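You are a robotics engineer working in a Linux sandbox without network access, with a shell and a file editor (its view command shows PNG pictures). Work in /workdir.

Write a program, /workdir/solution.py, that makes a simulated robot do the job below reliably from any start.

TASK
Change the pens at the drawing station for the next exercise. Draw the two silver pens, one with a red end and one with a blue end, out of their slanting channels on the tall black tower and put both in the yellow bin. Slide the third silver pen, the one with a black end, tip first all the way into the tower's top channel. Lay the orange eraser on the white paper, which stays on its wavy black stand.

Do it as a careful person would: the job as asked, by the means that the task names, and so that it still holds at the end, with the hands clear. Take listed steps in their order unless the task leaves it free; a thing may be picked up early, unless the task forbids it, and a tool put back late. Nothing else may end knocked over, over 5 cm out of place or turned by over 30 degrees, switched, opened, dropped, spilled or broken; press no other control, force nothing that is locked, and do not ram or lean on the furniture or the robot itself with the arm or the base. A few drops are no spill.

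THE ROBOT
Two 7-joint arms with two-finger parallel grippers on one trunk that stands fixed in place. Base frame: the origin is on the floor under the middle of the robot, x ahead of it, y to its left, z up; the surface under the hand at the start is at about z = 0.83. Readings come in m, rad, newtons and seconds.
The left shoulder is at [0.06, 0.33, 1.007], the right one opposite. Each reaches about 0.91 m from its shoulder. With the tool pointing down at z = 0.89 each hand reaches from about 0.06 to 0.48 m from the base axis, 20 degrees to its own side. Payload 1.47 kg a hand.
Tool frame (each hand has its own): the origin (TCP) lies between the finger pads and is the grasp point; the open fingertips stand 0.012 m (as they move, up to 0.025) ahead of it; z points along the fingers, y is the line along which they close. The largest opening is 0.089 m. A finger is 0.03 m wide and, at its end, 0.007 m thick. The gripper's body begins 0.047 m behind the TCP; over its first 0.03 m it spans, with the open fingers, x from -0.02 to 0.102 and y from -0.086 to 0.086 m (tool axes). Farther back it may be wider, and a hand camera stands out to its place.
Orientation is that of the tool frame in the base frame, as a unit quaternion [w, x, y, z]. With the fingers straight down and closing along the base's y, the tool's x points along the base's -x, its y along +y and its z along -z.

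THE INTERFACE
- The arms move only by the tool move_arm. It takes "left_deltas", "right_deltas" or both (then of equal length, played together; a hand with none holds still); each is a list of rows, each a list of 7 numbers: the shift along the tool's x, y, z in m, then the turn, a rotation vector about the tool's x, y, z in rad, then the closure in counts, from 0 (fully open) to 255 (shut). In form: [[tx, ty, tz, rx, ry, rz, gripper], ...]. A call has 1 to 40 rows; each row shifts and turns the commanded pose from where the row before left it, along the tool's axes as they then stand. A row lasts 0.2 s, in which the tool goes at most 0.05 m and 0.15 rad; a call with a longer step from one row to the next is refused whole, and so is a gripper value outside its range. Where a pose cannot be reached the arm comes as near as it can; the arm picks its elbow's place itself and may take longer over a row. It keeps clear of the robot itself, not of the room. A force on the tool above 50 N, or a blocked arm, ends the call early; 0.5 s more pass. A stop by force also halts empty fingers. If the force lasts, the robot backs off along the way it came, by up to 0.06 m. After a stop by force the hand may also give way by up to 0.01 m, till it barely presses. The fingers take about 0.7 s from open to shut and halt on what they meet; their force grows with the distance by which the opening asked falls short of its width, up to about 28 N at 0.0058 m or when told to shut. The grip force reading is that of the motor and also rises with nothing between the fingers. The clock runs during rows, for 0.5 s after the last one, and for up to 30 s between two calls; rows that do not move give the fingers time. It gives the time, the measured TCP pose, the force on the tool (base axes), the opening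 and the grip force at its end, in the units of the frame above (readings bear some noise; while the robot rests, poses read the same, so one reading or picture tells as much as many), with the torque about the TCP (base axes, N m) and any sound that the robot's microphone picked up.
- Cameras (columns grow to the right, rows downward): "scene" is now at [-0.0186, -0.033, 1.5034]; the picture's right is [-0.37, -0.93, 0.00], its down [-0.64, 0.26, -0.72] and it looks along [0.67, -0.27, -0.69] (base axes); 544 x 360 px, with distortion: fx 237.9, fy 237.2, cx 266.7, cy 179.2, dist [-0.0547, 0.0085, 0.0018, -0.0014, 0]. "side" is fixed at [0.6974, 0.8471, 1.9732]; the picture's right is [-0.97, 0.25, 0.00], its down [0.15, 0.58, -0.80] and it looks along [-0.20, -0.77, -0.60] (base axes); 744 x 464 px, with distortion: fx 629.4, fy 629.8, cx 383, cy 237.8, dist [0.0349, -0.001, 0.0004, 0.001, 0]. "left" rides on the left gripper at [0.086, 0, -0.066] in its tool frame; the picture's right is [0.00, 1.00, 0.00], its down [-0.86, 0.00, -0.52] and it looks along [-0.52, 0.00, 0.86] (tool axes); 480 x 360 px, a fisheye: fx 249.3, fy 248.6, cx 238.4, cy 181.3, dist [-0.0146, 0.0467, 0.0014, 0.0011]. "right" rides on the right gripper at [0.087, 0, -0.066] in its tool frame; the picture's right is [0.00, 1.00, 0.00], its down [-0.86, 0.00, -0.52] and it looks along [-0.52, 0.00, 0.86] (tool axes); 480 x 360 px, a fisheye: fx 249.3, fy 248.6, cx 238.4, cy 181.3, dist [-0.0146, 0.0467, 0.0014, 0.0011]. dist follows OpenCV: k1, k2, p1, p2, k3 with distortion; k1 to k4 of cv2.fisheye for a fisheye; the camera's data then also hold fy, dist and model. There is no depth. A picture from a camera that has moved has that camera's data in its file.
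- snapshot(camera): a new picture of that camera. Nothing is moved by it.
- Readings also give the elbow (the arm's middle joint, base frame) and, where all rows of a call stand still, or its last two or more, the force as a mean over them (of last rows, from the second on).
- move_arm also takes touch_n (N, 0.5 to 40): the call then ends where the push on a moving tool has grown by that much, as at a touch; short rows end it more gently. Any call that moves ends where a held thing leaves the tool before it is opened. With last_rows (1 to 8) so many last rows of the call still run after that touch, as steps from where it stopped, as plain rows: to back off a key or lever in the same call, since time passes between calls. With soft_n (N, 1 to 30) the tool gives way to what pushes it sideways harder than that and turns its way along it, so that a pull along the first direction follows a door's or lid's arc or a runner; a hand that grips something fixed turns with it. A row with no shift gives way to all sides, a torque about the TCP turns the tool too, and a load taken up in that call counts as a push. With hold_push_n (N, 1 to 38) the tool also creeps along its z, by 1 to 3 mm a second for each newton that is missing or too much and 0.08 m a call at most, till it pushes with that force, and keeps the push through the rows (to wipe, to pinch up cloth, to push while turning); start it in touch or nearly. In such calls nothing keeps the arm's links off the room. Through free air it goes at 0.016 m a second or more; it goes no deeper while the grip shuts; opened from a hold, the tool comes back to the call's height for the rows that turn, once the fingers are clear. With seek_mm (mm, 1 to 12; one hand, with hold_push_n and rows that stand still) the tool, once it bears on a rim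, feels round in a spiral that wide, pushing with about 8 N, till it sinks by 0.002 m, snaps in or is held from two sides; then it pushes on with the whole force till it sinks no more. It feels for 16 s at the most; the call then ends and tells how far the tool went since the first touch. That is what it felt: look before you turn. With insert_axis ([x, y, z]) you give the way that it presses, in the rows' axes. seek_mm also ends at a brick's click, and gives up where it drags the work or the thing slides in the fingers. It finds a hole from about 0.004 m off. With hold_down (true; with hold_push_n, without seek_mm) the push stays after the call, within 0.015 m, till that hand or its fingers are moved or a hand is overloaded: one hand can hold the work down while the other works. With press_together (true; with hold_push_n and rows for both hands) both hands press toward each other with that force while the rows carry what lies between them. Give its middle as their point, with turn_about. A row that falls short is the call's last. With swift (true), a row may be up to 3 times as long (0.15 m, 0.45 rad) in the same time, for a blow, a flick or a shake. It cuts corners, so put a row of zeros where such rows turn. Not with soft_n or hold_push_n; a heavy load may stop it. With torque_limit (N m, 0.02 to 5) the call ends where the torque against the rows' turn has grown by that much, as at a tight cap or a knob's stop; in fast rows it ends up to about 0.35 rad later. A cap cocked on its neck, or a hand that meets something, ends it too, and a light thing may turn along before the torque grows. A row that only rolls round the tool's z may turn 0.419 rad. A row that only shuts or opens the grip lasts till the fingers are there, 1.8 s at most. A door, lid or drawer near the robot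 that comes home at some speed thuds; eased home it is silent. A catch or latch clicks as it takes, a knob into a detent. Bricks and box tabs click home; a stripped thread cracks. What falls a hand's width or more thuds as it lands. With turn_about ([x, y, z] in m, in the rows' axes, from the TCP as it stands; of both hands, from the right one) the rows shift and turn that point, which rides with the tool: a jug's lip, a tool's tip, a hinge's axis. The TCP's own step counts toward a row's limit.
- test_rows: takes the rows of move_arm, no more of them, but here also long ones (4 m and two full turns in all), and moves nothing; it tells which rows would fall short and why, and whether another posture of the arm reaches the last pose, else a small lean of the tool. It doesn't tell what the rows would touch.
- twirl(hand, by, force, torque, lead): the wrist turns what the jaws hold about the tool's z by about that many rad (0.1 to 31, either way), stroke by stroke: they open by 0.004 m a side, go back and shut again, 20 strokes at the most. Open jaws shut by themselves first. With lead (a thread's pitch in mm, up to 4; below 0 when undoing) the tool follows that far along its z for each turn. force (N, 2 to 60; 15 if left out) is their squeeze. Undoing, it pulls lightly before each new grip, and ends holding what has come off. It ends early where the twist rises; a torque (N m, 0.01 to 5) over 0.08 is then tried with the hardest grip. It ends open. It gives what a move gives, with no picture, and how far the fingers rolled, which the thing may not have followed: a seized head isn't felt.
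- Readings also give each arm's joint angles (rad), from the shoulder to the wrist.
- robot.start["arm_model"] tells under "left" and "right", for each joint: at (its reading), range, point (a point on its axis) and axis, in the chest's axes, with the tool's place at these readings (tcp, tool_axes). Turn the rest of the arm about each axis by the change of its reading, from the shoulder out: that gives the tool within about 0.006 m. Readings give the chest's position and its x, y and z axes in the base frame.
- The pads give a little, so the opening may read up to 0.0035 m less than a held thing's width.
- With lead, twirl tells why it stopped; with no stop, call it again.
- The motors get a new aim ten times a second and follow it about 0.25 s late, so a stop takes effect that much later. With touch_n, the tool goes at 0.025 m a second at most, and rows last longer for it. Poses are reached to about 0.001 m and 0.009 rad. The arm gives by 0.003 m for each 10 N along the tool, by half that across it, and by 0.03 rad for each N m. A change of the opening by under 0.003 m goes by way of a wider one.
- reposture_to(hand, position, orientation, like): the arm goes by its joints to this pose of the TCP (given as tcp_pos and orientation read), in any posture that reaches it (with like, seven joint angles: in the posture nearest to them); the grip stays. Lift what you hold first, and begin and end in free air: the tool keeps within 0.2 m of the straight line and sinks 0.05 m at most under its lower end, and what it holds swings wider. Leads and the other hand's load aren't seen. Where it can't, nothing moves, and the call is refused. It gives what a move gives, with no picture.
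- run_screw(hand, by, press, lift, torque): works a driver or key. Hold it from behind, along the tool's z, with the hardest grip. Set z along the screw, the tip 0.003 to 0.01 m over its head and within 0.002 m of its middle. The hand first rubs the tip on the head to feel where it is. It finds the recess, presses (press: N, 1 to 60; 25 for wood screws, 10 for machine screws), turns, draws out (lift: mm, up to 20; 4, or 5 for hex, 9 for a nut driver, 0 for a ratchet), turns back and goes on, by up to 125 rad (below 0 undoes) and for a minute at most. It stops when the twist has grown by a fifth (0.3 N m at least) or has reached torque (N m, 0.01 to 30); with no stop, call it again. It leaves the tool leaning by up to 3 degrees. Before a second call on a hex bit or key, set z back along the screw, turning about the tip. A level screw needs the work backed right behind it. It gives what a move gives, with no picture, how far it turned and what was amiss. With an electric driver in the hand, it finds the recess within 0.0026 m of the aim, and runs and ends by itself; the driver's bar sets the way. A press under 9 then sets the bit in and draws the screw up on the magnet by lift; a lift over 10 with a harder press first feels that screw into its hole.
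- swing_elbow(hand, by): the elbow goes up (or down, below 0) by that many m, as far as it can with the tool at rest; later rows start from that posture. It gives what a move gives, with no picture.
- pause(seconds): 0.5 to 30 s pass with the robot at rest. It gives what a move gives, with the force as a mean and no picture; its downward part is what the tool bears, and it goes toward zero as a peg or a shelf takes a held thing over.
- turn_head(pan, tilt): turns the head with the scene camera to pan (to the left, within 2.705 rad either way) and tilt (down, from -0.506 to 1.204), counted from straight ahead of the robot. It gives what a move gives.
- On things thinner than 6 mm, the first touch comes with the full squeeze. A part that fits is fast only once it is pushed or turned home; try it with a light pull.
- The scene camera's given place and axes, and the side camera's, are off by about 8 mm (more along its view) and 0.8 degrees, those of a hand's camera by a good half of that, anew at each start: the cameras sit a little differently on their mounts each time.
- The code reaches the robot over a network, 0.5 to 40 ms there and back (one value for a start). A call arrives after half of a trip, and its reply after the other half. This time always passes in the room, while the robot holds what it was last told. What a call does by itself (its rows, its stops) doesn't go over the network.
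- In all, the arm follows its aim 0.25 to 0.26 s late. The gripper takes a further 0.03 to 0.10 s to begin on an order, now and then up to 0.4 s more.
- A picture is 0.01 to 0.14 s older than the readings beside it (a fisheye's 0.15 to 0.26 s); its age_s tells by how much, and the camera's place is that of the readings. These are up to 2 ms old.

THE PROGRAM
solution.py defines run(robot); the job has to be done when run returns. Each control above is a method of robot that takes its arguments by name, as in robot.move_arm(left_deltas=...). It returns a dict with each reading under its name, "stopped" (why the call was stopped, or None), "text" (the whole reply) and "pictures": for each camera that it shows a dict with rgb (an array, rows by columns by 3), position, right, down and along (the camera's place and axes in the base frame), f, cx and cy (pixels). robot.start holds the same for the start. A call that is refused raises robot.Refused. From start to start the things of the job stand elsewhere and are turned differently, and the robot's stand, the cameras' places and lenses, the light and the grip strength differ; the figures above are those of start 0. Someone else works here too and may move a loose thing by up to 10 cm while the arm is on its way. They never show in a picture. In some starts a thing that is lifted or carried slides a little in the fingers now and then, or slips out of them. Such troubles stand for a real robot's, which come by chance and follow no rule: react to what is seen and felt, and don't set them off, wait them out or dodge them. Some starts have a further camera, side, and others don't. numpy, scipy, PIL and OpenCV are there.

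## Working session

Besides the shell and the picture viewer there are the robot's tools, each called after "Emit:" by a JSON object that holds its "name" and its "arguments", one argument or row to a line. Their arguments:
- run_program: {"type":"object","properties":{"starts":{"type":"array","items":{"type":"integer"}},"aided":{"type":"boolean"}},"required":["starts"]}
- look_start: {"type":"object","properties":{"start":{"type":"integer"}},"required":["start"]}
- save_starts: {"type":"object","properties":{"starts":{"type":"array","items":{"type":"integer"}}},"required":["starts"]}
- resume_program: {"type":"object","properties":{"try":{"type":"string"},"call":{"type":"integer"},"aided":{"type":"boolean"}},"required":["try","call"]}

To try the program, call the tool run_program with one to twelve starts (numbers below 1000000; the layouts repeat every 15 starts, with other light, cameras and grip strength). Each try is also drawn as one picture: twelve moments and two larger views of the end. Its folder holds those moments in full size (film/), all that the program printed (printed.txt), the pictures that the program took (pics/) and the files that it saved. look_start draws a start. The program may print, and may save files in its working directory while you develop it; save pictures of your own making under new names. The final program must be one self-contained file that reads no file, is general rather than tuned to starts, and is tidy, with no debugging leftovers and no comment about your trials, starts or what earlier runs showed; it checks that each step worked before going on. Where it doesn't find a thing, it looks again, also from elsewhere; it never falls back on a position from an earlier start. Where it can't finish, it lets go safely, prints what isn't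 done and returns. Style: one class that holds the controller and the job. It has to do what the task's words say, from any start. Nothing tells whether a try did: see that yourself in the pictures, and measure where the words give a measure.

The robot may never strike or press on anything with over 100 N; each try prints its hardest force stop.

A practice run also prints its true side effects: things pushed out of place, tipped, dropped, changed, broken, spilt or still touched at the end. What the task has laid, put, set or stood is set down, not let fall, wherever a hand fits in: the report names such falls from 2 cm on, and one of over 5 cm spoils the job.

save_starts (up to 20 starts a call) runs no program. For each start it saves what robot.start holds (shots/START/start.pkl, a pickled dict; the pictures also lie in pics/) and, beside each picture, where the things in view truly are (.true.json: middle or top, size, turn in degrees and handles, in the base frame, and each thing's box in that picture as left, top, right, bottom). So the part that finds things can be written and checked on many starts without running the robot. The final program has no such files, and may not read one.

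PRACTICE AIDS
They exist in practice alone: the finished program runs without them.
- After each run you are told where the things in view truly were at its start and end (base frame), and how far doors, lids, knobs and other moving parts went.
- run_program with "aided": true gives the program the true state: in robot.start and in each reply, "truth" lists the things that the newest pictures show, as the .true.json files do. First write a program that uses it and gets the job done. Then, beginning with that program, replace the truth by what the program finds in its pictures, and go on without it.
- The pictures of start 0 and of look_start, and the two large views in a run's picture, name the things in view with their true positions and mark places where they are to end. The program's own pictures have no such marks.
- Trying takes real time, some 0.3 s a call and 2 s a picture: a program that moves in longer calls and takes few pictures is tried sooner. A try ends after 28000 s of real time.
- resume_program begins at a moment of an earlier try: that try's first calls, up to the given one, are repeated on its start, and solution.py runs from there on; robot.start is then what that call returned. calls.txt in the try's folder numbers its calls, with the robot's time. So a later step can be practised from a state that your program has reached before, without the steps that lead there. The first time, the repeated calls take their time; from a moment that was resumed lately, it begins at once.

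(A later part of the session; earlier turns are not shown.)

```bash
cd /workdir/dev; cat part3.py
```

```text
    def spot(self, view, name, plane, radius):
        """Note where a thing is, if it shows in this picture; tells whether it does."""
        if name == "bin":
            place = self.spot_bin(view)
        elif name == "paper":
            place = self.spot_paper(view)
        elif name == "eraser":
            place = self.spot_eraser(view, plane[0], radius)
        else:
            place = self.spot_pen(view, name, plane, radius)
        if place is None or np.linalg.norm((place[0] - SHOULDER)[:2]) > 0.85 or place[0][0] < 0.15:
            return False
        self.places[name] = place
        return True

    def on_table(self, name, point):
        """The plane in which a thing lies on the table, round a point."""
        return np.r_[point[:2], self.table + self.size_of(name)[2] / 2], self.downward(0)

    def confirm_pen(self, view, name):
        """Look at a pen from either side as well, for it may lie on something or lean on it."""
        (centre, axes), (position, hand) = self.places.pop(name), self.pose()
        plane = self.on_table(name, centre + axes @ PEN_DOT)
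        sightings = [(self.eye(view)[0], (centre, axes))]
        for side in (0.07, -0.07):
            if self.margin([(position + side * axes[:, 1], hand)]) > 0.005:
                self.travel(position + side * axes[:, 1], hand)
                view = self.look()
                place = self.spot_pen(view, name, plane, 0.08, least_score=3.5)
                if place:
                    sightings.append((self.eye(view)[0], place))
        for count in (3, 2):
            for chosen in itertools.combinations(sightings, count):
                place = self.pen_from_sightings(chosen)
                if place:
                    self.places[name] = place
                    return True
        return False

    def look_at(self, target, lean=19, distance=0.4):
        """A picture with a target a little above its middle, from the steepest pose that has room."""
        yaw = self.bearing(target - SHOULDER) / 2
        poses = [(target - axes @ (CAMERA + distance * CAMERA_SIGHT), axes)
                 for axes in (self.downward(yaw, min(lean + more, 58)) for more in range(0, 40, 8))]
        self.travel(*max(poses, key=lambda pose: min(self.margin([pose]), 0.02)))
        return self.look()

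    def find(self, name):
        """Look for a thing where it was last seen, then all over the table; returns the picture."""
        if name in self.places:
            self.leads[name] = self.places[name][0]
        lead = self.leads.get(name, self.by_tower(*FIRST_LOOKS.get(name, OPEN_TABLE), 0))
        points = [(self.by_tower(x, y, 0), lean) for x, y, lean in SEARCH_POINTS]
        points.sort(key=lambda point: np.linalg.norm((point[0] - lead)[:2]))
        height, first_lean = (PAPER_HEIGHT, 38) if name == "paper" else (0, 19)
        for point, lean in [(lead, first_lean)] + points:
            view = self.look_at(np.r_[point[:2], self.table + height], lean + (0, 12, -9)[self.vain_searches % 3],
                                (0.4, 0.34)[self.vain_searches % 2])
            if self.spot(view, name, self.on_table(name, point), 0.35):
                if "pen" not in name or self.confirm_pen(view, name):
                    return view
        self.places.pop(name, None)
        self.vain_searches += 1
        raise RuntimeError(f"the {name} was not found")

    def has_moved(self, name, before, tolerance):
        (old, old_axes), (new, new_axes) = before, self.places[name]
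        turned = abs(self.nearest_angle(self.bearing(new_axes[:, 0]) - self.bearing(old_axes[:, 0]), 0))
        if name == "eraser":
            turned = min(turned, 180 - turned)
        return np.linalg.norm(new - old) > tolerance or turned > 600 * tolerance

    # ------------------------------------------------------------------ picking up and setting down

    @staticmethod
    def fingertip_drop(axes, opening, normal=UP):
        """How far the lowest corner of a finger is below the TCP."""
        return np.abs(normal @ axes) @ [0.015, opening / 2 + 0.007, FINGERTIP]

    def grasps(self, name, opening, wanted_lean):
        """Options (cost, hand pose, the thing's pose in the tool's axes) to grip a thing that lies."""
        centre, axes = self.places[name]
        if name == "eraser":
            holds = [(abs(x) * 150, x, flip) for x in (0, 0.012, -0.012) for flip in (0, 180)]
        else:
            holds = [(0, PEN_SHAFT_GRIP - PEN_LENGTH / 2, 0)]
            holds += [(4 + abs(x) * 20, x, flip) for x in (0, 0.02, -0.02, 0.04, -0.04) for flip in (0, 180)]
        options = []
        for (cost, x, flip), lean, roll in itertools.product(holds, (0, 10, 20, 32, -10, -20, -32), (0, 10, -10)):
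            hand = axes @ self.turn("z", flip) @ self.turn("x", roll) @ self.turn("y", lean)
            underside = centre + axes @ (x, 0, self.size_of(name)[2] / 2 - 0.0015)
            position = centre + x * axes[:, 0]
            for ground, normal in ((underside, -axes[:, 2]), ((self.table + 0.0015) * UP, UP)):
                lack = self.fingertip_drop(hand, opening, normal) - (position - ground) @ normal
                position = position + hand[:, 2] * max(lack, 0) / (hand[:, 2] @ normal)
            cost += abs(lean - wanted_lean) / 8 + abs(roll) / 5 + self.winding(position, hand) / 180
            cost += 4 * (name != "eraser" and lean != 0)
            if hand[2, 2] < -0.6:
                options.append((cost, (position, hand), ((centre - position) @ hand, hand.T @ axes)))
        return options

    def drag_clear(self, name):
        """Press the shut fingers on a thing that cannot be gripped and draw it toward free room."""
        centre, axes = self.places[name]
        top = -self.size_of(name)[2] / 2
        if name == "eraser":
            contacts = [(abs(x) * 150, (x, 0, top)) for x in (0, 0.012, -0.012)]
        else:
            contacts = [(0, PEN_DOT)] + [(2, (x, 0, top)) for x in (0, 0.04, -0.04)]
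        options = []
        for (cost, contact), yaw, roll in itertools.product(contacts, range(0, 360, 30),
                                                            (0, 20, -20, 35, -35, 48, -48, 60, -60)):
            hand, point = self.downward(yaw, 0, roll), centre + axes @ contact
            position = point - hand @ (0, -0.007 * np.sign(hand[2, 1].round(3)), FINGERTIP)
            options.append((cost + abs(roll) / 15 + 40 * point[2] + self.winding(position, hand) / 180, (position, hand)))
        position, hand = self.best_option(options, 0.001, True, name)[1]
        load = {"name": name, "pose": ((centre - position) @ hand, hand.T @ axes)}
        upright = [self.downward(self.bearing(axes[:, 0]) + flip) for flip in (0, 180)]

        def merit(shift):
            swept = self.margin([(position + share * shift, hand) for share in (0.3, 0.6, 1)], 0.001, name, load)
            room = max(self.margin([(centre + shift + 0.04 * UP, hand)], 0.04, name) for hand in upright)
            astray = np.linalg.norm((centre + shift - self.by_tower(*OPEN_TABLE, 0))[:2])
            return 3 * min(swept, 0) + min(room, 0.025) - 0.1 * astray

        shift = max(self.shifts((0.035, 0.07)), key=merit)
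        position = position - 0.003 * shift / np.linalg.norm(shift)
        overhead, near, _ = self.approach(position + 0.008 * UP, hand, True)
        self.grip(0)
        self.travel(*overhead)
        self.move(*near, step=0.02)
        if self.move(position + 0.008 * UP, hand, touch_n=5):
            self.move(position - 0.012 * UP, hand, touch_n=3)
            self.move(self.pose()[0] + shift, step=0.006, hold_push_n=4, insert_axis=(-hand[2]).tolist())
        self.places[name] = centre + shift, axes
        self.move(self.pose()[0] + 0.015 * UP - 0.015 * hand[:, 2], step=0.01)
        self.find(name)

    def line_up(self, name, opening, wanted_lean):
        """Bring the open hand near a thing till a close look finds it as expected; returns the grasp."""
        for _ in range(6):
            planned = self.places[name]
            option = self.best_option(self.grasps(name, opening, wanted_lean), opening, True, name, 0)
            if option is None:
                self.drag_clear(name)
                continue
            overhead, near, _ = self.approach(*option[1], True)
            self.grip(opening)
            self.travel(*overhead)
            self.move(*near, step=0.02)
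            view = self.look()
            for other in LOOSE_THINGS:
                if other != name and other not in self.pens_in_tower:
                    self.spot(view, other, self.on_table(other, planned[0]), 0.16)
            if not self.spot(view, name, planned, 0.18):
                self.find(name)
            elif not self.has_moved(name, planned, 0.02):
                option = self.best_option(self.grasps(name, opening, wanted_lean), opening, True, name, -0.002)
                if option and np.linalg.norm(option[1][1] - near[1]) < 0.4:
                    return option[1:]
            elif "pen" in name:
                self.find(name)
        raise RuntimeError(f"the hand cannot be lined up with the {name}")

    def pick_up(self, name, wanted_lean=0):
        opening, least, most = (0.044, 0.008, 0.026) if name == "eraser" else (0.038, 0.012, 0.018)
        if name not in self.places:
            self.find(name)
        (position, axes), held = self.line_up(name, opening, wanted_lean)
        place = self.places[name]
        self.move(position - 0.06 * axes[:, 2], axes, step=0.015)
        self.move(position, axes, touch_n=6)
        if self.touched():
            self.back_away(0.0015)
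        if np.linalg.norm(self.pose()[0] - position) < 0.008:
            self.grip(0)
        if self.holds() and least < self.state["right_gripper_width"] < most:
            self.cargo = {"name": name, "pose": held, "lay flat": abs(place[1][2, 0]) < 0.01}
            del self.places[name]
            self.back_away(0.05)
            self.rise()
            self.check_cargo()
            return
        self.grip(opening)
        self.back_away(0.05)
        self.find(name)
        if not self.has_moved(name, place, 0.008):
            self.drag_clear(name)
        raise RuntimeError(f"the fingers missed the {name}")

    def resting_pose(self, spot, axes):
        """The hand's pose with its load over a spot in these axes and its fingertips at the spot's height."""
        centre, held = self.cargo["pose"]
        hand = axes @ held.T
        return np.r_[(spot - hand @ centre)[:2], spot[2] + self.fingertip_drop(hand, 0.02)], hand

    def set_down(self, pose, touch, doubt):
        """Lower the load till it touches and let go, unless it touches too early; tells whether it let go."""
        overhead, near, (position, axes) = self.approach(*pose, False)
        self.move(*overhead, step=0.02)
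        self.move(*near, step=0.02)
        self.check_cargo()
        self.move(position - doubt * UP, axes, touch_n=touch)
        released = self.holds() and self.pose()[0][2] < position[2] + max(doubt, 0.025)
        if released:
            if self.touched():
                self.move(self.pose()[0] + 0.001 * UP)
            self.grip(self.state["right_gripper_width"] + 0.012)
            self.places[self.cargo["name"]] = self.load_pose()
            self.cargo = None
        self.move(self.pose()[0] + 0.03 * UP, step=0.01)
        self.move(np.r_[self.pose()[0][:2], overhead[0][2]], step=0.025)
        self.check_cargo()
        return released

    def load_pose(self):
        (position, axes), (centre, held) = self.pose(), self.cargo["pose"]
        return position + axes @ centre, self.downward(self.bearing(axes @ held[:, 0]))

    def lay_aside(self):
        """Set the load down on a free part of the table, turned so that it is easy to pick up again."""
        options = []
        for x, y, yaw in itertools.product((0, 0.05, -0.05), (0, -0.07, 0.07, 0.14), range(-90, 181, 30)):
            spot = np.r_[self.by_tower(OPEN_TABLE[0] + x, OPEN_TABLE[1] + y, 0)[:2], self.table]
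            cost = 10 * np.hypot(x, y) + abs(yaw - 45) / 30
            options.append((cost, self.resting_pose(spot, self.downward(yaw))))
        pose = self.best_option(options, 0.07, False)[1]
        self.travel(*self.approach(*pose, False)[0])
        if not self.set_down(pose, 4, 0.004):
            raise RuntimeError("the table is not free there")

    def let_go(self):
        """Put down whatever is still held: on a free part of the table, or else on what is below."""
        try:
            self.check_cargo()
            if self.cargo:
                self.lay_aside()
        except (RuntimeError, self.robot.Refused) as trouble:
            print("Setback:", trouble)
            if self.holds():
                self.move(np.r_[self.pose()[0][:2], self.table], touch_n=4)
                self.grip(self.state["right_gripper_width"] + 0.012)
                self.rise()
            self.cargo = None

    # ------------------------------------------------------------------ the channels

    def draw_out(self, name):
        """Grip a pen's head from the side and draw it out along its channel."""
        seat, axes = self.channel_pose(self.pens_in_tower[name])
        grasp = seat + axes @ (-0.001, 0.001, -0.007)
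        self.grip(0.034)
        self.travel(grasp + axes @ (-0.004, 0, -0.06), axes)
        self.move(grasp + axes @ (-0.004, 0, 0), axes, touch_n=6)
        self.move(grasp, axes, touch_n=4)
        if np.linalg.norm(self.pose()[0] - grasp) < 0.005:
            self.grip(0)
        if self.holds() and 0.016 < self.state["right_gripper_width"] < 0.025:
            self.cargo = {"name": name, "pose": (np.array([0.001 + PEN_LENGTH / 2, 0, 0.007]), np.eye(3))}
            if self.move(grasp - 0.015 * axes[:, 0], axes, touch_n=15):
                self.move(grasp - 0.185 * axes[:, 0], axes, step=0.015)
            if self.holds() and (grasp - self.pose()[0]) @ axes[:, 0] > 0.16:
                del self.pens_in_tower[name]
                return
        self.leave_channel()
        self.push_home(name)
        raise RuntimeError(f"the {name} did not come out with the fingers")

    def leave_channel(self):
        self.cargo = None
        self.grip(0.04)
        self.back_away(0.06)

    def slide_in(self, name):
        """Guide the held pen into the top channel as far as the fingers can go, and let go of it."""
        seat, axes = self.channel_pose("top")
        self.travel(seat + axes @ (-0.165, 0.003, -0.017), axes)
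        centre = self.spot_pen_in_hand(name)
        self.check_cargo()
        if centre is None:
            raise RuntimeError(f"the {name} does not sit well in the fingers")
        self.cargo["pose"] = centre, self.cargo["pose"][1]
        at_mouth = CHANNEL_MOUTH - centre[0] - PEN_LENGTH / 2
        for side in (0, 0.006, -0.006):
            line = seat + axes @ (0, 0.003, side - centre[2])
            outside = line + (at_mouth - 0.02) * axes[:, 0]
            self.move(outside, axes, step=0.015)
            self.settle(outside, axes)
            self.check_cargo()
            for _ in range(5):
                self.move(line, axes, touch_n=6)
                depth = (self.pose()[0] - seat) @ axes[:, 0]
                if depth > -0.008 or not self.holds():
                    self.pens_in_tower[name] = "top"
                    self.leave_channel()
                    return
                if depth < at_mouth + 0.01:
                    break
                self.command("pause", seconds=0.5)
                line += axes @ np.clip(0.0005 * (self.state["right_wrist_force"] @ axes) * (0, 1, 1), -0.003, 0.003)
                self.move(line + (depth - 0.002) * axes[:, 0], axes)
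            self.move(line + (at_mouth - 0.02) * axes[:, 0], axes, step=0.01)
        raise RuntimeError(f"the {name} does not go into the channel")

    def push_home(self, name):
        """Push a pen in with the side of the fingers; tells whether it was felt to stop at its seat."""
        seat, axes = self.channel_pose(self.pens_in_tower[name])
        self.grip(0.008)
        behind = seat + axes @ (-0.125, -0.015, -0.007)
        self.travel(behind - 0.05 * axes[:, 2], axes)
        self.move(behind, axes, touch_n=6)
        for force in (5, 12):
            self.move(seat + axes @ (-0.005, 0, -0.007), axes, touch_n=force)
            short = (seat - self.pose()[0]) @ axes[:, 0] - 0.015
            if not self.touched() or short < 0.003:
                break
        if not self.touched():
            del self.pens_in_tower[name]
        home = self.touched() and short < 0.003
        self.move(self.pose()[0] - 0.012 * axes[:, 0], axes, step=0.01)
        self.back_away(0.07)
        return home

    def is_seen_home(self, name):
        """Whether the dot on the side of a pen's head shows where it belongs in the top channel."""
        seat, axes = self.channel_pose("top")
        dot = seat + axes @ (PEN_HEAD / 2, 0, -PEN_HEAD / 2)
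        for offset in ((-0.045, 0, -0.07), (-0.03, 0.02, -0.08), (-0.06, -0.02, -0.06)):
            self.travel(seat + axes @ offset, axes)
            if any(np.linalg.norm(place - dot) < 0.006 for place, _ in self.head_dots(self.look(), name, dot, 0.02, axes)):
                return True
        return False

    # ------------------------------------------------------------------ the bin and the paper

    def bin_options(self, side):
        """Options (cost, pose) to lay the held pen along the bin, to one side of its middle line."""
        centre, axes = self.places["bin"]
        options = []
        for flip, lean, aside in itertools.product((0, 180), (0, -8), (side, 0)):
            lengthwise = axes @ self.turn("z", flip)
            spot = centre + BIN_FLOOR * UP + 0.017 * aside * axes[:, 1] + 0.013 * lengthwise[:, 0]
            roll = -12 * aside * (lengthwise[:, 1] @ axes[:, 1])
            pose = self.resting_pose(spot, lengthwise @ self.turn("x", roll) @ self.turn("y", lean))
            options.append((3 * (aside == 0) + abs(lean) / 16 + self.winding(*pose) / 90, pose))
        return options

    def put_in_bin(self, side):
        for _ in range(4):
            planned = self.places["bin"]
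            pose = self.best_option(self.bin_options(side), 0.03, False)[1]
            self.travel(*self.approach(*pose, False)[0])
            if not self.spot(self.look(), "bin", planned, 0.35) or self.has_moved("bin", planned, 0.015):
                self.find("bin")
                continue
            self.places["bin"] = planned
            if self.set_down(pose, 5, 0.003):
                return
            side = 0
        raise RuntimeError("the pen does not go down into the bin")

    def is_inside_bin(self, pen):
        (centre, axes), (middle, bin_axes) = pen, self.places["bin"]
        ends = (centre + np.outer((-0.08, 0.08), axes[:, 0]) - middle) @ bin_axes
        return (np.abs(ends) < np.array(BIN_SIZE[:3]) + 0.002).all()

    def is_seen_in_bin(self, name):
        """Whether the dot on a pen's head shows on the floor of the bin, and no end of it outside."""
        view = self.find("bin")
        centre, axes = self.places["bin"]
        for shift in (0.05, -0.05, None):
            if self.spot(view, name, self.on_table(name, centre), 0.15):
                return self.is_inside_bin(self.places[name])
            for dot, contrast in self.head_dots(view, name, centre + (BIN_FLOOR + PEN_HEAD) * UP, 0.15):
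                if contrast > 0.25 and (np.abs((dot - centre) @ axes)[:2] < BIN_SIZE[:2]).all():
                    return True
            if shift:
                view = self.look_at(centre + shift * axes[:, 0], distance=0.33)
        return False

    def paper_options(self, leans):
        """Options (cost, pose, lean) for the hand over the near half of the paper."""
        centre = self.places["paper"][0]
        heading = self.bearing(centre - SHOULDER)
        spot = centre - 0.035 * self.turn("z", heading)[:, 0]
        return [(abs(lean) / 8 + abs(yaw) / 180, (spot + FINGERTIP * UP, self.downward(heading + yaw, lean)), lean)
                for lean in leans for yaw in range(-150, 181, 30)]

    def is_seen_on_paper(self):
        view = self.find("paper")
        for lean in (25, 48, None):
            centre, axes = self.places["paper"]
            place = self.spot_eraser(view, centre + UP * ERASER_SIZE[2] / 2, 0.2)
            if place and (np.abs((place[0] - centre) @ axes)[:2] < np.array(PAPER_SIZE) / 2 - 0.01).all():
                return True
            if lean:
                view = self.look_at(centre, lean, 0.3)
        return False

    # ------------------------------------------------------------------ the job

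    def clear_pen(self, name):
        """Bring the red or the blue pen into the bin, from its channel or from where it has fallen."""
        if name in self.pens_in_tower:
            self.find("bin")
            self.draw_out(name)
        elif self.is_seen_in_bin(name):
            return
        else:
            self.find(name)
            if self.is_inside_bin(self.places[name]):
                return
            self.pick_up(name)
        self.put_in_bin(1 if name == "red pen" else -1)
        self.leads[name] = self.places.pop(name)[0]
        if not self.is_seen_in_bin(name):
            raise RuntimeError(f"the {name} does not show in the bin")

    def load_pen(self, name):
        """Bring the black pen all the way into the top channel."""
        if name not in self.pens_in_tower:
            if "top" in self.pens_in_tower.values():
                raise RuntimeError("the top channel is not free")
            for _ in range(3):
                self.pick_up(name)
                centre, held = self.cargo["pose"]
                if self.cargo["lay flat"] and held[0, 0] > 0.999 and centre[0] > 0.03:
                    break
                self.lay_aside()
            else:
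                raise RuntimeError(f"the {name} cannot be gripped behind its middle")
            self.slide_in(name)
        if not (self.push_home(name) and self.is_seen_home(name)):
            raise RuntimeError(f"the {name} is not all the way in the channel")

    def lay_eraser(self, name):
        """Lay the eraser on the paper, gripped at the lean with which the arm gets there."""
        if name in self.places or name not in self.leads:
            self.find("paper")
        elif self.is_seen_on_paper():
            return
        self.pick_up(name, self.best_option(self.paper_options((0, 10, 20)), 0.03, False, "paper")[2])
        options = [(cost, self.resting_pose(position - FINGERTIP * UP, axes))
                   for cost, (position, axes), _ in self.paper_options((0, 8, -8, 16, -16))]
        pose = self.best_option(options, 0.03, False, "paper")[1]
        self.travel(*self.approach(*pose, False)[0])
        if not self.set_down(pose, 2, 0.035):
            raise RuntimeError("the eraser touched something above the paper")
        self.leads[name] = self.places.pop(name)[0]
        if not self.is_seen_on_paper():
            raise RuntimeError("the eraser does not show on the paper")

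    def survey(self):
        """Find what the hand has to keep clear of."""
        view = self.find("paper")
        for loose in ("black pen", "eraser"):
            self.spot(view, loose, self.on_table(loose, self.by_tower(*OPEN_TABLE, 0)), 0.3)
        self.find("bin")

    def attempt(self, times, step, *names):
        for _ in range(times):
            try:
                step(*names)
                return True
            except (RuntimeError, self.robot.Refused) as trouble:
                print("Setback:", trouble)
                self.let_go()
        return False

    def run(self):
        steps = [(self.clear_pen, "red pen", "the red pen is not in the bin"),
                 (self.clear_pen, "blue pen", "the blue pen is not in the bin"),
                 (self.load_pen, "black pen", "the black pen is not all the way in the top channel"),
                 (self.lay_eraser, "eraser", "the eraser is not on the paper")]
        ready = self.attempt(3, self.find_tower)
        if ready:
            self.attempt(3, self.survey)
        undone = [failure for step, name, failure in steps
                  if not (ready and self.attempt(ATTEMPTS, step, name))]
        self.attempt(1, self.rise)
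        print("Not done: " + "; ".join(undone) if undone else "The job is done.")


def run(robot):
    PenChanger(robot).run()
```

```bash
cd /workdir/dev; cat dbg.py drop.py lg.sh off.py drops.py ed.py mont.py; ls; ls ../runs | tail -40
```

```text
# ---- practice only
import pickle as _pk, sys as _sys, traceback as _tb, time as _time
class _Dbg(PenChanger):
    n = 0
    seen = {}
    def L(self, *a):
        with open('log.txt', 'a') as f:
            with np.printoptions(precision=3, suppress=True, linewidth=200): print(f"{self.state['t']:.1f}", *a, file=f)
    def command(self, control, **kw):
        super().command(control, **kw); r = self.state; p, R = self.pose()
        st = [f.name for f in _tb.extract_stack()[:-1] if f.name not in ('command', 'move', 'run', 'attempt', '<listcomp>', '<module>', 'w')]
        st = [s for s in st if hasattr(PenChanger, s)]
        if control != 'pause':
            self.L(' ', '>'.join(st[-3:]), control[:5], p, 'q', np.round(r['right_joint angles'], 1), 'F', r['right_wrist_force'], 'w', r['right_gripper_width'], (r['stopped'] or '')[:45], r.get('sound', '') or '')
    def look(self):
        self.command('pause', seconds=0.5); r = self.robot.snapshot(camera='right'); _Dbg.n += 1
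        who = [f.name for f in _tb.extract_stack()[:-1] if hasattr(PenChanger, f.name) and f.name not in ('look_at', 'look')][-1]
        _pk.dump({'pic': r['pictures']['right'], 'read': {k: v for k, v in self.state.items() if k != 'pictures'}, 'truth': r.get('truth'), 'mount': self.mount, 'tower': self.tower, 'table': self.table, 'places': self.places, 'cargo': self.cargo, 'pens_in_tower': self.pens_in_tower, 'leads': self.leads, 'opening': self.opening}, open(f'v{self.n:03d}.pkl', 'wb'))
        self.now = {t['name'].split()[0]: t for t in r.get('truth') or []}; x = ''
        if self.cargo and self.cargo['name'].split()[0] in self.now:
            t = self.now[self.cargo['name'].split()[0]]; p, R = self.pose(); x = f"IN {((np.array(t['centre']) - p) @ R * 1000).round(1)} tilt {t['tilt']}"
        self.L('LOOK', f'v{self.n:03d}', who, x)
        return self.develop(r['pictures']['right'])
    def spot(self, view, name, *a):
        ok = super().spot(view, name, *a); t = self.now.get({'bin': 'parts', 'paper': 'white'}.get(name, name.split()[0]))
        self.L('SPOT', name, ok and (self.places[name][0], round(self.bearing(self.places[name][1][:, 0]))), t and (t['centre'], t.get('yaw'), t.get('tilt')) or ''); return ok
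    def confirm_pen(self, view, name):
        ok = super().confirm_pen(view, name); t = self.now.get(name.split()[0])
        self.L('SPOT3', name, ok and (self.places[name][0], round(self.bearing(self.places[name][1][:, 0])), round(np.degrees(np.arcsin(self.places[name][1][2, 0])))), t and (t['centre'], t.get('yaw'), t.get('tilt')) or ''); return ok
    def best_option(self, options, opening, slanting, but=None, *a):
        o = super().best_option(options, opening, slanting, but, *a)
        if o is None: self.L('PLAN none'); return o
        self.L('PLAN', but, round(o[0], 2), o[1][0], 'z', o[1][1][:, 2], 'yaw', round(self.yaw_of(o[1][1])), 'room', round(self.margin([o[1]], opening, but), 4)); return o
def _wrap(name):
    def w(self, *a, **k):
        try: r = getattr(PenChanger, name)(self, *a, **k)
        except (RuntimeError, self.robot.Refused) as e: self.L('FAIL', name, e); raise
        self.L('RET', name, r if not isinstance(r, dict) else ''); 
        if name == 'find_tower': self.L('TOWER', (self.tower[0] * 1000).round(1), round(self.bearing(self.tower[1][:, 0]), 2), self.mount * 1000)
        return r
    setattr(_Dbg, name, w)
for _n in 'find_tower measure_tower fit_tower spot_pen_in_hand push_home is_seen_home is_seen_in_bin is_seen_on_paper set_down clear_pen load_pen lay_eraser survey lay_aside drag_clear'.split(): _wrap(_n)
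def run(robot):
    _Dbg(robot).run()
# ---- forced drops, practice only
class _Drop(_Dbg):
    rng = None; fate = None; drops = {}
    def command(self, control, **kw):
        if _Drop.rng is None: _Drop.rng = np.random.default_rng(int(abs(self.robot.start['pictures']['right']['rgb'].astype(int).sum())))
        st = [f.name for f in _tb.extract_stack()]
        rows = kw.get('right_deltas')
        if not self.cargo: self.fate = None
        elif rows and self.holds() and 'touch_n' not in kw and ('rise' in st or 'reach' in st or ('draw_out' in st and len(rows) > 5)):
            n = self.cargo['name']
            if self.fate is None:
                self.fate = self.rng.uniform(0.02, 0.55) if self.drops.get(n, 0) < MAXDROP[n.split()[0]] and 'lay_aside' not in st else 99
                if 'draw_out' in st: self.fate += 0.08
            for i, r in enumerate(rows):
                self.fate -= np.linalg.norm(r[:3]) + 0.05 * np.linalg.norm(r[3:6])
                if self.fate < 0:
                    self.fate = 99; self.drops[n] = self.drops.get(n, 0) + 1
                    rows = rows[:i] + [list(q[:6]) + [150.] for q in rows[i:i + 3]]
                    super().command(control, right_deltas=rows); self.L('FAIL forced drop', n)
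                    super().command('move_arm', right_deltas=[[0, 0, 0, 0, 0, 0, 255]])
                    self.state['stopped'] = 'the held thing left the tool'
                    return
        super().command(control, **kw)
MAXDROP = {'red': 1, 'blue': 1, 'black': 2, 'eraser': 2}
def run(robot):
    _Drop(robot).run()
#!/bin/bash
# lg.sh run from to [all|noq]
awk -v a=${2:-0} -v b=${3:-99999} '$1>=a && $1<=b' /workdir/runs/$1/log.txt | sed 's/array(//g; s/\[ */[/g; s/  */ /g; s/the force on the tool changed by as much as w/TOUCH/; s/ move_ / /; s/\([^0-9]\)0\.\([0-9]\)/\1.\2/g' | if [ "$4" = all ]; then cat; elif [ "$4" = noq ]; then sed 's/ q \[[^]]*\]//'; else grep -E 'LOOK|SPOT|PLAN|RET|FAIL|TOWER|TOUCH|left the|thud|force|block' | sed 's/ q \[[^]]*\]//'; fi | cut -c1-190
import sys,pickle,time,numpy as np,cv2
np.set_printoptions(precision=3,suppress=True,linewidth=170)
import os
src=''.join(open(f'/workdir/dev/part{k}.py').read() for k in (1,2,3) if os.path.exists(f'/workdir/dev/part{k}.py'))
G={};exec(compile(src,'sol','exec'),G);globals().update({k:v for k,v in G.items() if not k.startswith('__')})
class Rb: start={'right_gripper_width':0.089}
OFF={0:(0,0),2:(.1,-.15),3:(.1,-.1),5:(.05,-.15),8:(.05,-.05),9:(.1,0),10:(.05,-.05),11:(.1,-.1),13:(.1,-.1),14:(.05,-.1)}
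M,C,obs=pickle.load(open('/workdir/dev/ba1.pkl','rb'))
def mk(s=None):
    P=PenChanger(Rb)
    if s is not None: P.mount=C[s];P.tower=np.array([.5484+OFF[s][0],-.363+OFF[s][1],1.2164]),np.eye(3)
    return P
def ld(f):
    d=pickle.load(open(f,'rb'));return PenChanger.develop(d['pic']),{t['name'].split()[0]:t for t in d['truth'] or []},d
def ang(a,m=360): return (a+m/2)%m-m/2
import sys,re,glob,pickle,numpy as np
np.set_printoptions(precision=2,suppress=True)
for r in sys.argv[1:]:
  for d in sorted(glob.glob(f'/workdir/runs/{r}*')):
    L=open(d+'/log.txt').read().split('\n')
    tw=[np.array(l.split('[')[1].split(']')[0].split(),float)/1000 for l in L if ' TOWER ' in l][0];o=np.r_[tw[:2],0.83]
    for i,l in enumerate(L):
        m=re.search(r'FAIL \w+ the (\w+)( pen)? (slipped|did not come)',l)
        if not m: continue
        k=m.group(1);j=i
        forced=False
        while j>0 and 'RET' not in L[j] and not (j<i and 'FAIL' in L[j] and 'forced' not in L[j] and L[j].split()[0]!=l.split()[0]) and i-j<14:
            if 'forced' in L[j]: forced=True;break
            j-=1
        if not forced: j=i
        while 'move_' not in L[j]: j-=1
        p=np.array(L[j].split('[')[1].split(']')[0].split(),float)
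        land=None
        for x in L[i:]:
            m2=re.search(r'LOOK v(\d+)',x)
            if m2:
                T={t['name'].split()[0]:t for t in pickle.load(open(f'{d}/v{m2.group(1)}.pkl','rb'))['truth'] or []}
                if k in T: land=np.array(T[k]['centre'])-o,T[k].get('tilt'),m2.group(1);break
                if float(x.split()[0])>float(l.split()[0])+60: break
        print(d[-7:],l.split()[0],k,'forced' if forced else 'REAL',L[j].split()[1][-22:],p-o,'->',land)
def sub(f,a,b):
    s=open(f).read(); assert s.count(a)==1,(f,a,s.count(a)); open(f,'w').write(s.replace(a,b))
def fn(f,name,new):
    import re
    s=open(f).read(); m=re.search(r'(    @staticmethod\n)?    def %s\(.*?\n(?=\n    (?:def |@|# ---)|\n\ndef |\n*\Z)'%name,s,re.S); assert m,name
    open(f,'w').write(s[:m.start()]+new.lstrip('\n')+s[m.end():])
import sys,pickle,numpy as np,cv2
# usage: mont.py out scale gamma cols files...
out,sc,gam,cols=sys.argv[1],float(sys.argv[2]),float(sys.argv[3]),int(sys.argv[4])
ims=[]
for f in sys.argv[5:]:
    crop=None
    if ':' in f: f,c=f.split(':');crop=[int(v) for v in c.split(',')]
    im=pickle.load(open(f,'rb'))['pic']['rgb'] if f.endswith('pkl') else cv2.imread(f)[...,::-1]
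    if crop: im=im[crop[1]:crop[3],crop[0]:crop[2]]
    im=(255*(im/255.)**gam).astype(np.uint8)
    im=cv2.resize(im,None,fx=sc,fy=sc,interpolation=cv2.INTER_CUBIC)
    im=np.ascontiguousarray(im);cv2.putText(im,f.split('/')[-1][:-4],(3,12),0,0.45,(255,255,0),1);ims.append(im)
h=max(i.shape[0] for i in ims);w=max(i.shape[1] for i in ims)
M=np.zeros((h*((len(ims)+cols-1)//cols),w*cols,3),np.uint8)
for k,i in enumerate(ims): M[k//cols*h:k//cols*h+i.shape[0],k%cols*w:k%cols*w+i.shape[1]]=i
cv2.imwrite(out,M[...,::-1])
b1.py
ba0.py
ba1.pkl
ba1.py
ba2.py
bak
base.py
bin0.py
c.py
cam.py
dbg.py
dots.pkl
drop.py
drops.py
e1.py
e2.py
e3.py
e4.py
e5.py
e6.py
ed.py
kin.py
lg.sh
m1.py
mk.sh
mont.py
off.py
ot1.py
ot10.py
ot2.py
ot3.py
ot4.py
ot5.py
ot6.py
ot7.py
ot8.py
ot9.py
part1.py
part2.py
part3.py
pf.pkl
res.py
t1.py
t2.py
t3.py
002_start0
003_start0
004_start0
005_start0
006_start1
006_start2
006_start5
006_start9
007_start2
008_start0
008_start10
008_start11
008_start13
008_start14
008_start2
008_start3
008_start5
008_start8
008_start9
009_start0
010_start0
011_start0
011_start11
011_start2
011_start3
011_start5
011_start9
012_start0
013_start0
014_start9
015_start0
016_start1
016_start12
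016_start4
016_start6
016_start7
016_start8
```

View /workdir/start0/pics/000_side.png

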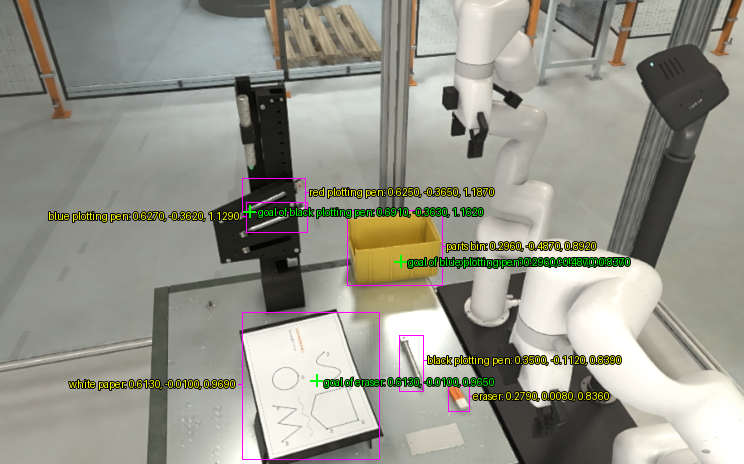

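```bash
cd /workdir/dev; python3 drops.py 011 008; ls ../runs/011_start0; grep -h FAIL ../runs/011_*/log.txt | head -40
```

```text
_start0 172.1 black REAL slide_in>travel>reach [-0.12  0.14  0.33] -> (array([-0.02,  0.27,  0.01]), 89, '018')
start11 110.5 blue REAL ut_in_bin>travel>reach [-0.24  0.04  0.29] -> (array([-0.33, -0.02,  0.01]), 89, '011')
_start9 142.8 black REAL slide_in>travel>reach [-0.2   0.21  0.25] -> (array([-0.23,  0.15,  0.04]), 59, '014')
calls.txt
film
film.png
log.txt
pics
printed.txt
solution.py
v001.pkl
v002.pkl
v003.pkl
v004.pkl
v005.pkl
v006.pkl
v007.pkl
v008.pkl
v009.pkl
v010.pkl
v011.pkl
v012.pkl
v013.pkl
v014.pkl
v015.pkl
v016.pkl
v017.pkl
v018.pkl
v019.pkl
v020.pkl
v021.pkl
154.5 FAIL load_pen the fingers missed the black pen
172.1 FAIL load_pen the black pen slipped out of the fingers
178.8 FAIL load_pen there is no room for the hand
180.6 FAIL load_pen there is no room for the hand
182.2 FAIL load_pen there is no room for the hand
183.9 FAIL load_pen there is no room for the hand
185.5 FAIL load_pen there is no room for the hand
187.1 FAIL load_pen there is no room for the hand
188.7 FAIL load_pen there is no room for the hand
110.5 FAIL clear_pen the blue pen slipped out of the fingers
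142.8 FAIL load_pen the black pen slipped out of the fingers
192.3 FAIL load_pen the black pen does not show clearly from close by
238.0 FAIL load_pen the black pen does not show clearly from close by
275.1 FAIL load_pen the black pen does not show clearly from close by
314.5 FAIL load_pen the black pen does not show clearly from close by
354.5 FAIL load_pen the black pen does not show clearly from close by
398.5 FAIL load_pen the black pen does not show clearly from close by
418.5 FAIL load_pen the fingers missed the black pen
446.1 FAIL load_pen the fingers missed the black penTraceback (most recent call last):
  File "/workdir/dev/drops.py", line 6, in <module>
    tw=[np.array(l.split('[')[1].split(']')[0].split(),float)/1000 for l in L if ' TOWER ' in l][0];o=np.r_[tw[:2],0.83]
       ~~~~~~~~~~~~~~~~~~~~~~~~~~~~~~~~~~~~~~~~~~~~~~~~~~~~~~~~~~~~~~~~~~~~~~~~~~~~~~~~~~~~~~~~~^^^
IndexError: list index out of range
```

```bash
cd /workdir/dev; python3 drops.py 016; python3 - <<'E'
import re,glob,numpy as np
np.set_printoptions(precision=1,suppress=True,linewidth=200)
for d in sorted(glob.glob('/workdir/runs/011_*'))+sorted(glob.glob('/workdir/runs/016_*')):
    Q=[np.array(m.split(),float) for m in re.findall(r' q \[([^\]]*)\]',open(d+'/log.txt').read())]
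    Q=np.array(Q);print(d[-11:],len(Q),Q.min(0),Q.max(0))
E
```

```text
_start1 71.1 red forced ut_in_bin>travel>reach [-0.17 -0.01  0.27] -> (array([-0.2 , -0.04,  0.01]), 89, '008')
_start1 116.8 blue REAL ut>push_home>back_away [-0.02  0.08  0.33] -> (array([-0.02, -0.03,  0.01]), 89, '010')
_start1 412.9 black forced slide_in>travel>reach [-0.15  0.02  0.45] -> (array([-0.2 , -0.03,  0.02]), 77, '053')
_start1 603.7 eraser REAL ay_eraser>pick_up>rise [-0.28  0.23  0.25] -> (array([-0.29,  0.2 ,  0.01]), 0, '082')
_start1 669.6 eraser forced ay_eraser>travel>reach [-0.08  0.28  0.27] -> (array([0.02, 0.17, 0.01]), 0, '089')
_start1 738.4 eraser forced ay_eraser>travel>reach [0.02 0.23 0.26] -> (array([0.01, 0.2 , 0.17]), 0, '096')
start12 60.6 red REAL ut_in_bin>travel>reach [-0.21  0.05  0.34] -> (array([-0.33,  0.07,  0.01]), 89, '008')
start12 98.4 red REAL clear_pen>pick_up>rise [-0.33  0.03  0.08] -> (array([-0.77, -0.32, -0.82]), 89, '015')
start12 633.9 black forced load_pen>pick_up>rise [-0.2   0.27  0.19] -> (array([-0.24,  0.27,  0.01]), 89, '131')
start12 730.9 black forced slide_in>travel>reach [-0.18  0.17  0.36] -> (array([-0.15,  0.35,  0.01]), 89, '140')
start12 819.8 eraser REAL ay_eraser>pick_up>rise [-0.29  0.3   0.12] -> (array([-0.37,  0.33, -0.82]), 180, '148')
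_start4 63.5 red forced ut_in_bin>travel>reach [-0.21  0.05  0.34] -> (array([-0.17, -0.08,  0.01]), 89, '008')
_start4 102.8 blue forced ut_in_bin>travel>reach [-0.12 -0.01  0.25] -> (array([-0.22,  0.01,  0.01]), 89, '010')
_start4 133.9 black forced slide_in>travel>reach [-0.17  0.08  0.39] -> (array([-0.34,  0.15,  0.01]), 88, '012')
_start4 182.0 black forced lay_aside>travel>reach [-0.2   0.21  0.25] -> (array([-0.47,  0.19, -0.08]), 89, '020')
_start4 182.0 black forced lay_aside>travel>reach [-0.2   0.21  0.25] -> (array([-0.47,  0.19, -0.08]), 89, '020')
_start4 836.0 eraser forced ay_eraser>pick_up>rise [-0.28  0.35  0.25] -> (array([-0.25,  0.38,  0.01]), 180, '133')
_start4 871.9 eraser forced ay_eraser>pick_up>rise [-0.25  0.36  0.16] -> (array([-0.26,  0.38,  0.01]), 0, '138')
_start6 66.5 red forced ut_in_bin>travel>reach [-0.13 -0.05  0.25] -> (array([-0.21, -0.07,  0.01]), 89, '008')
_start6 103.8 blue forced ut_in_bin>travel>reach [-0.16 -0.01  0.27] -> (array([-0.33,  0.03,  0.01]), 88, '010')
_start6 1472.1 black forced load_pen>pick_up>rise [-0.2   0.18  0.22] -> (array([-0.36,  0.34, -0.82]), 89, '266')
_start7 62.2 red forced ut_in_bin>travel>reach [-0.21  0.05  0.34] -> (array([-0.22, -0.  ,  0.01]), 89, '008')
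_start7 216.9 black forced load_pen>pick_up>rise [-0.2   0.21  0.25] -> (array([-0.42,  0.3 , -0.82]), 89, '023')
_start8 60.4 red forced ut_in_bin>travel>reach [-0.2   0.01  0.36] -> (array([-0.13, -0.06,  0.05]), 60, '008')
_start8 366.0 blue forced ut_in_bin>travel>reach [-0.19  0.01  0.34] -> (array([-0.13,  0.02,  0.01]), 89, '052')
_start8 388.7 black REAL load_pen>pick_up>rise [-0.17  0.21  0.11] -> (array([-0.15,  0.25,  0.01]), 89, '054')
_start8 476.6 black forced slide_in>travel>reach [-0.17  0.13  0.33] -> (array([-0.11,  0.25,  0.01]), 89, '064')
_start8 569.2 eraser forced ay_eraser>travel>reach [-0.09  0.4   0.26] -> (array([-0.09,  0.43,  0.01]), 180, '073')
/011_start0 109 [-1.1 -1.5 -0.6  0.8 -1.6  0.7 -1.4] [0.9 0.6 1.2 3.  0.5 2.3 1.6]
011_start11 90 [-0.9 -1.  -0.7  0.7 -2.   0.4 -1.4] [0.6 0.7 1.1 2.9 0.1 2.5 1.3]
/011_start2 85 [-0.8 -1.  -0.7  1.  -1.7  0.3 -1.4] [0.6 0.5 0.7 2.5 1.1 2.3 1.3]
/011_start3 93 [-0.  -1.  -1.1  0.9 -1.5  0.5 -2. ] [0.9 0.6 0.3 2.5 0.4 2.3 1.5]
/011_start5 91 [-3.  -1.2 -0.7  0.9 -1.9  0.4 -2.8] [0.5 1.1 3.  2.7 0.3 2.4 1.4]
/011_start9 199 [-0.4 -1.  -0.8  0.9 -1.7  0.5 -2. ] [1.  0.8 0.5 2.6 0.5 2.3 2. ]
/016_start1 494 [-1.3 -1.8 -2.   0.6 -2.1 -0.1 -2.8] [2.1 0.5 1.1 3.1 0.7 2.5 2.2]
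016_start12 438 [-1.2 -1.6 -2.2  0.5 -1.7 -1.7 -3. ] [3.1 0.5 0.7 3.1 2.7 2.3 1.9]
/016_start4 409 [-3.1 -1.6 -0.7  0.7 -1.7 -0.4 -1.3] [0.9 1.6 3.1 3.1 0.6 2.7 3.1]
/016_start6 957 [-3.1 -1.4 -2.9  0.6 -2.1 -1.7 -3.1] [3.1 2.1 3.1 3.2 3.  2.5 2.7]
/016_start7 282 [-1.  -1.6 -2.8  0.6 -1.8 -1.7 -3.1] [3.1 0.7 1.  3.1 2.9 2.5 1.5]
/016_start8 294 [-0.4 -1.1 -0.8  1.  -1.8  0.4 -1.4] [1.4 0.6 0.9 2.8 0.2 2.3 2.3]
```

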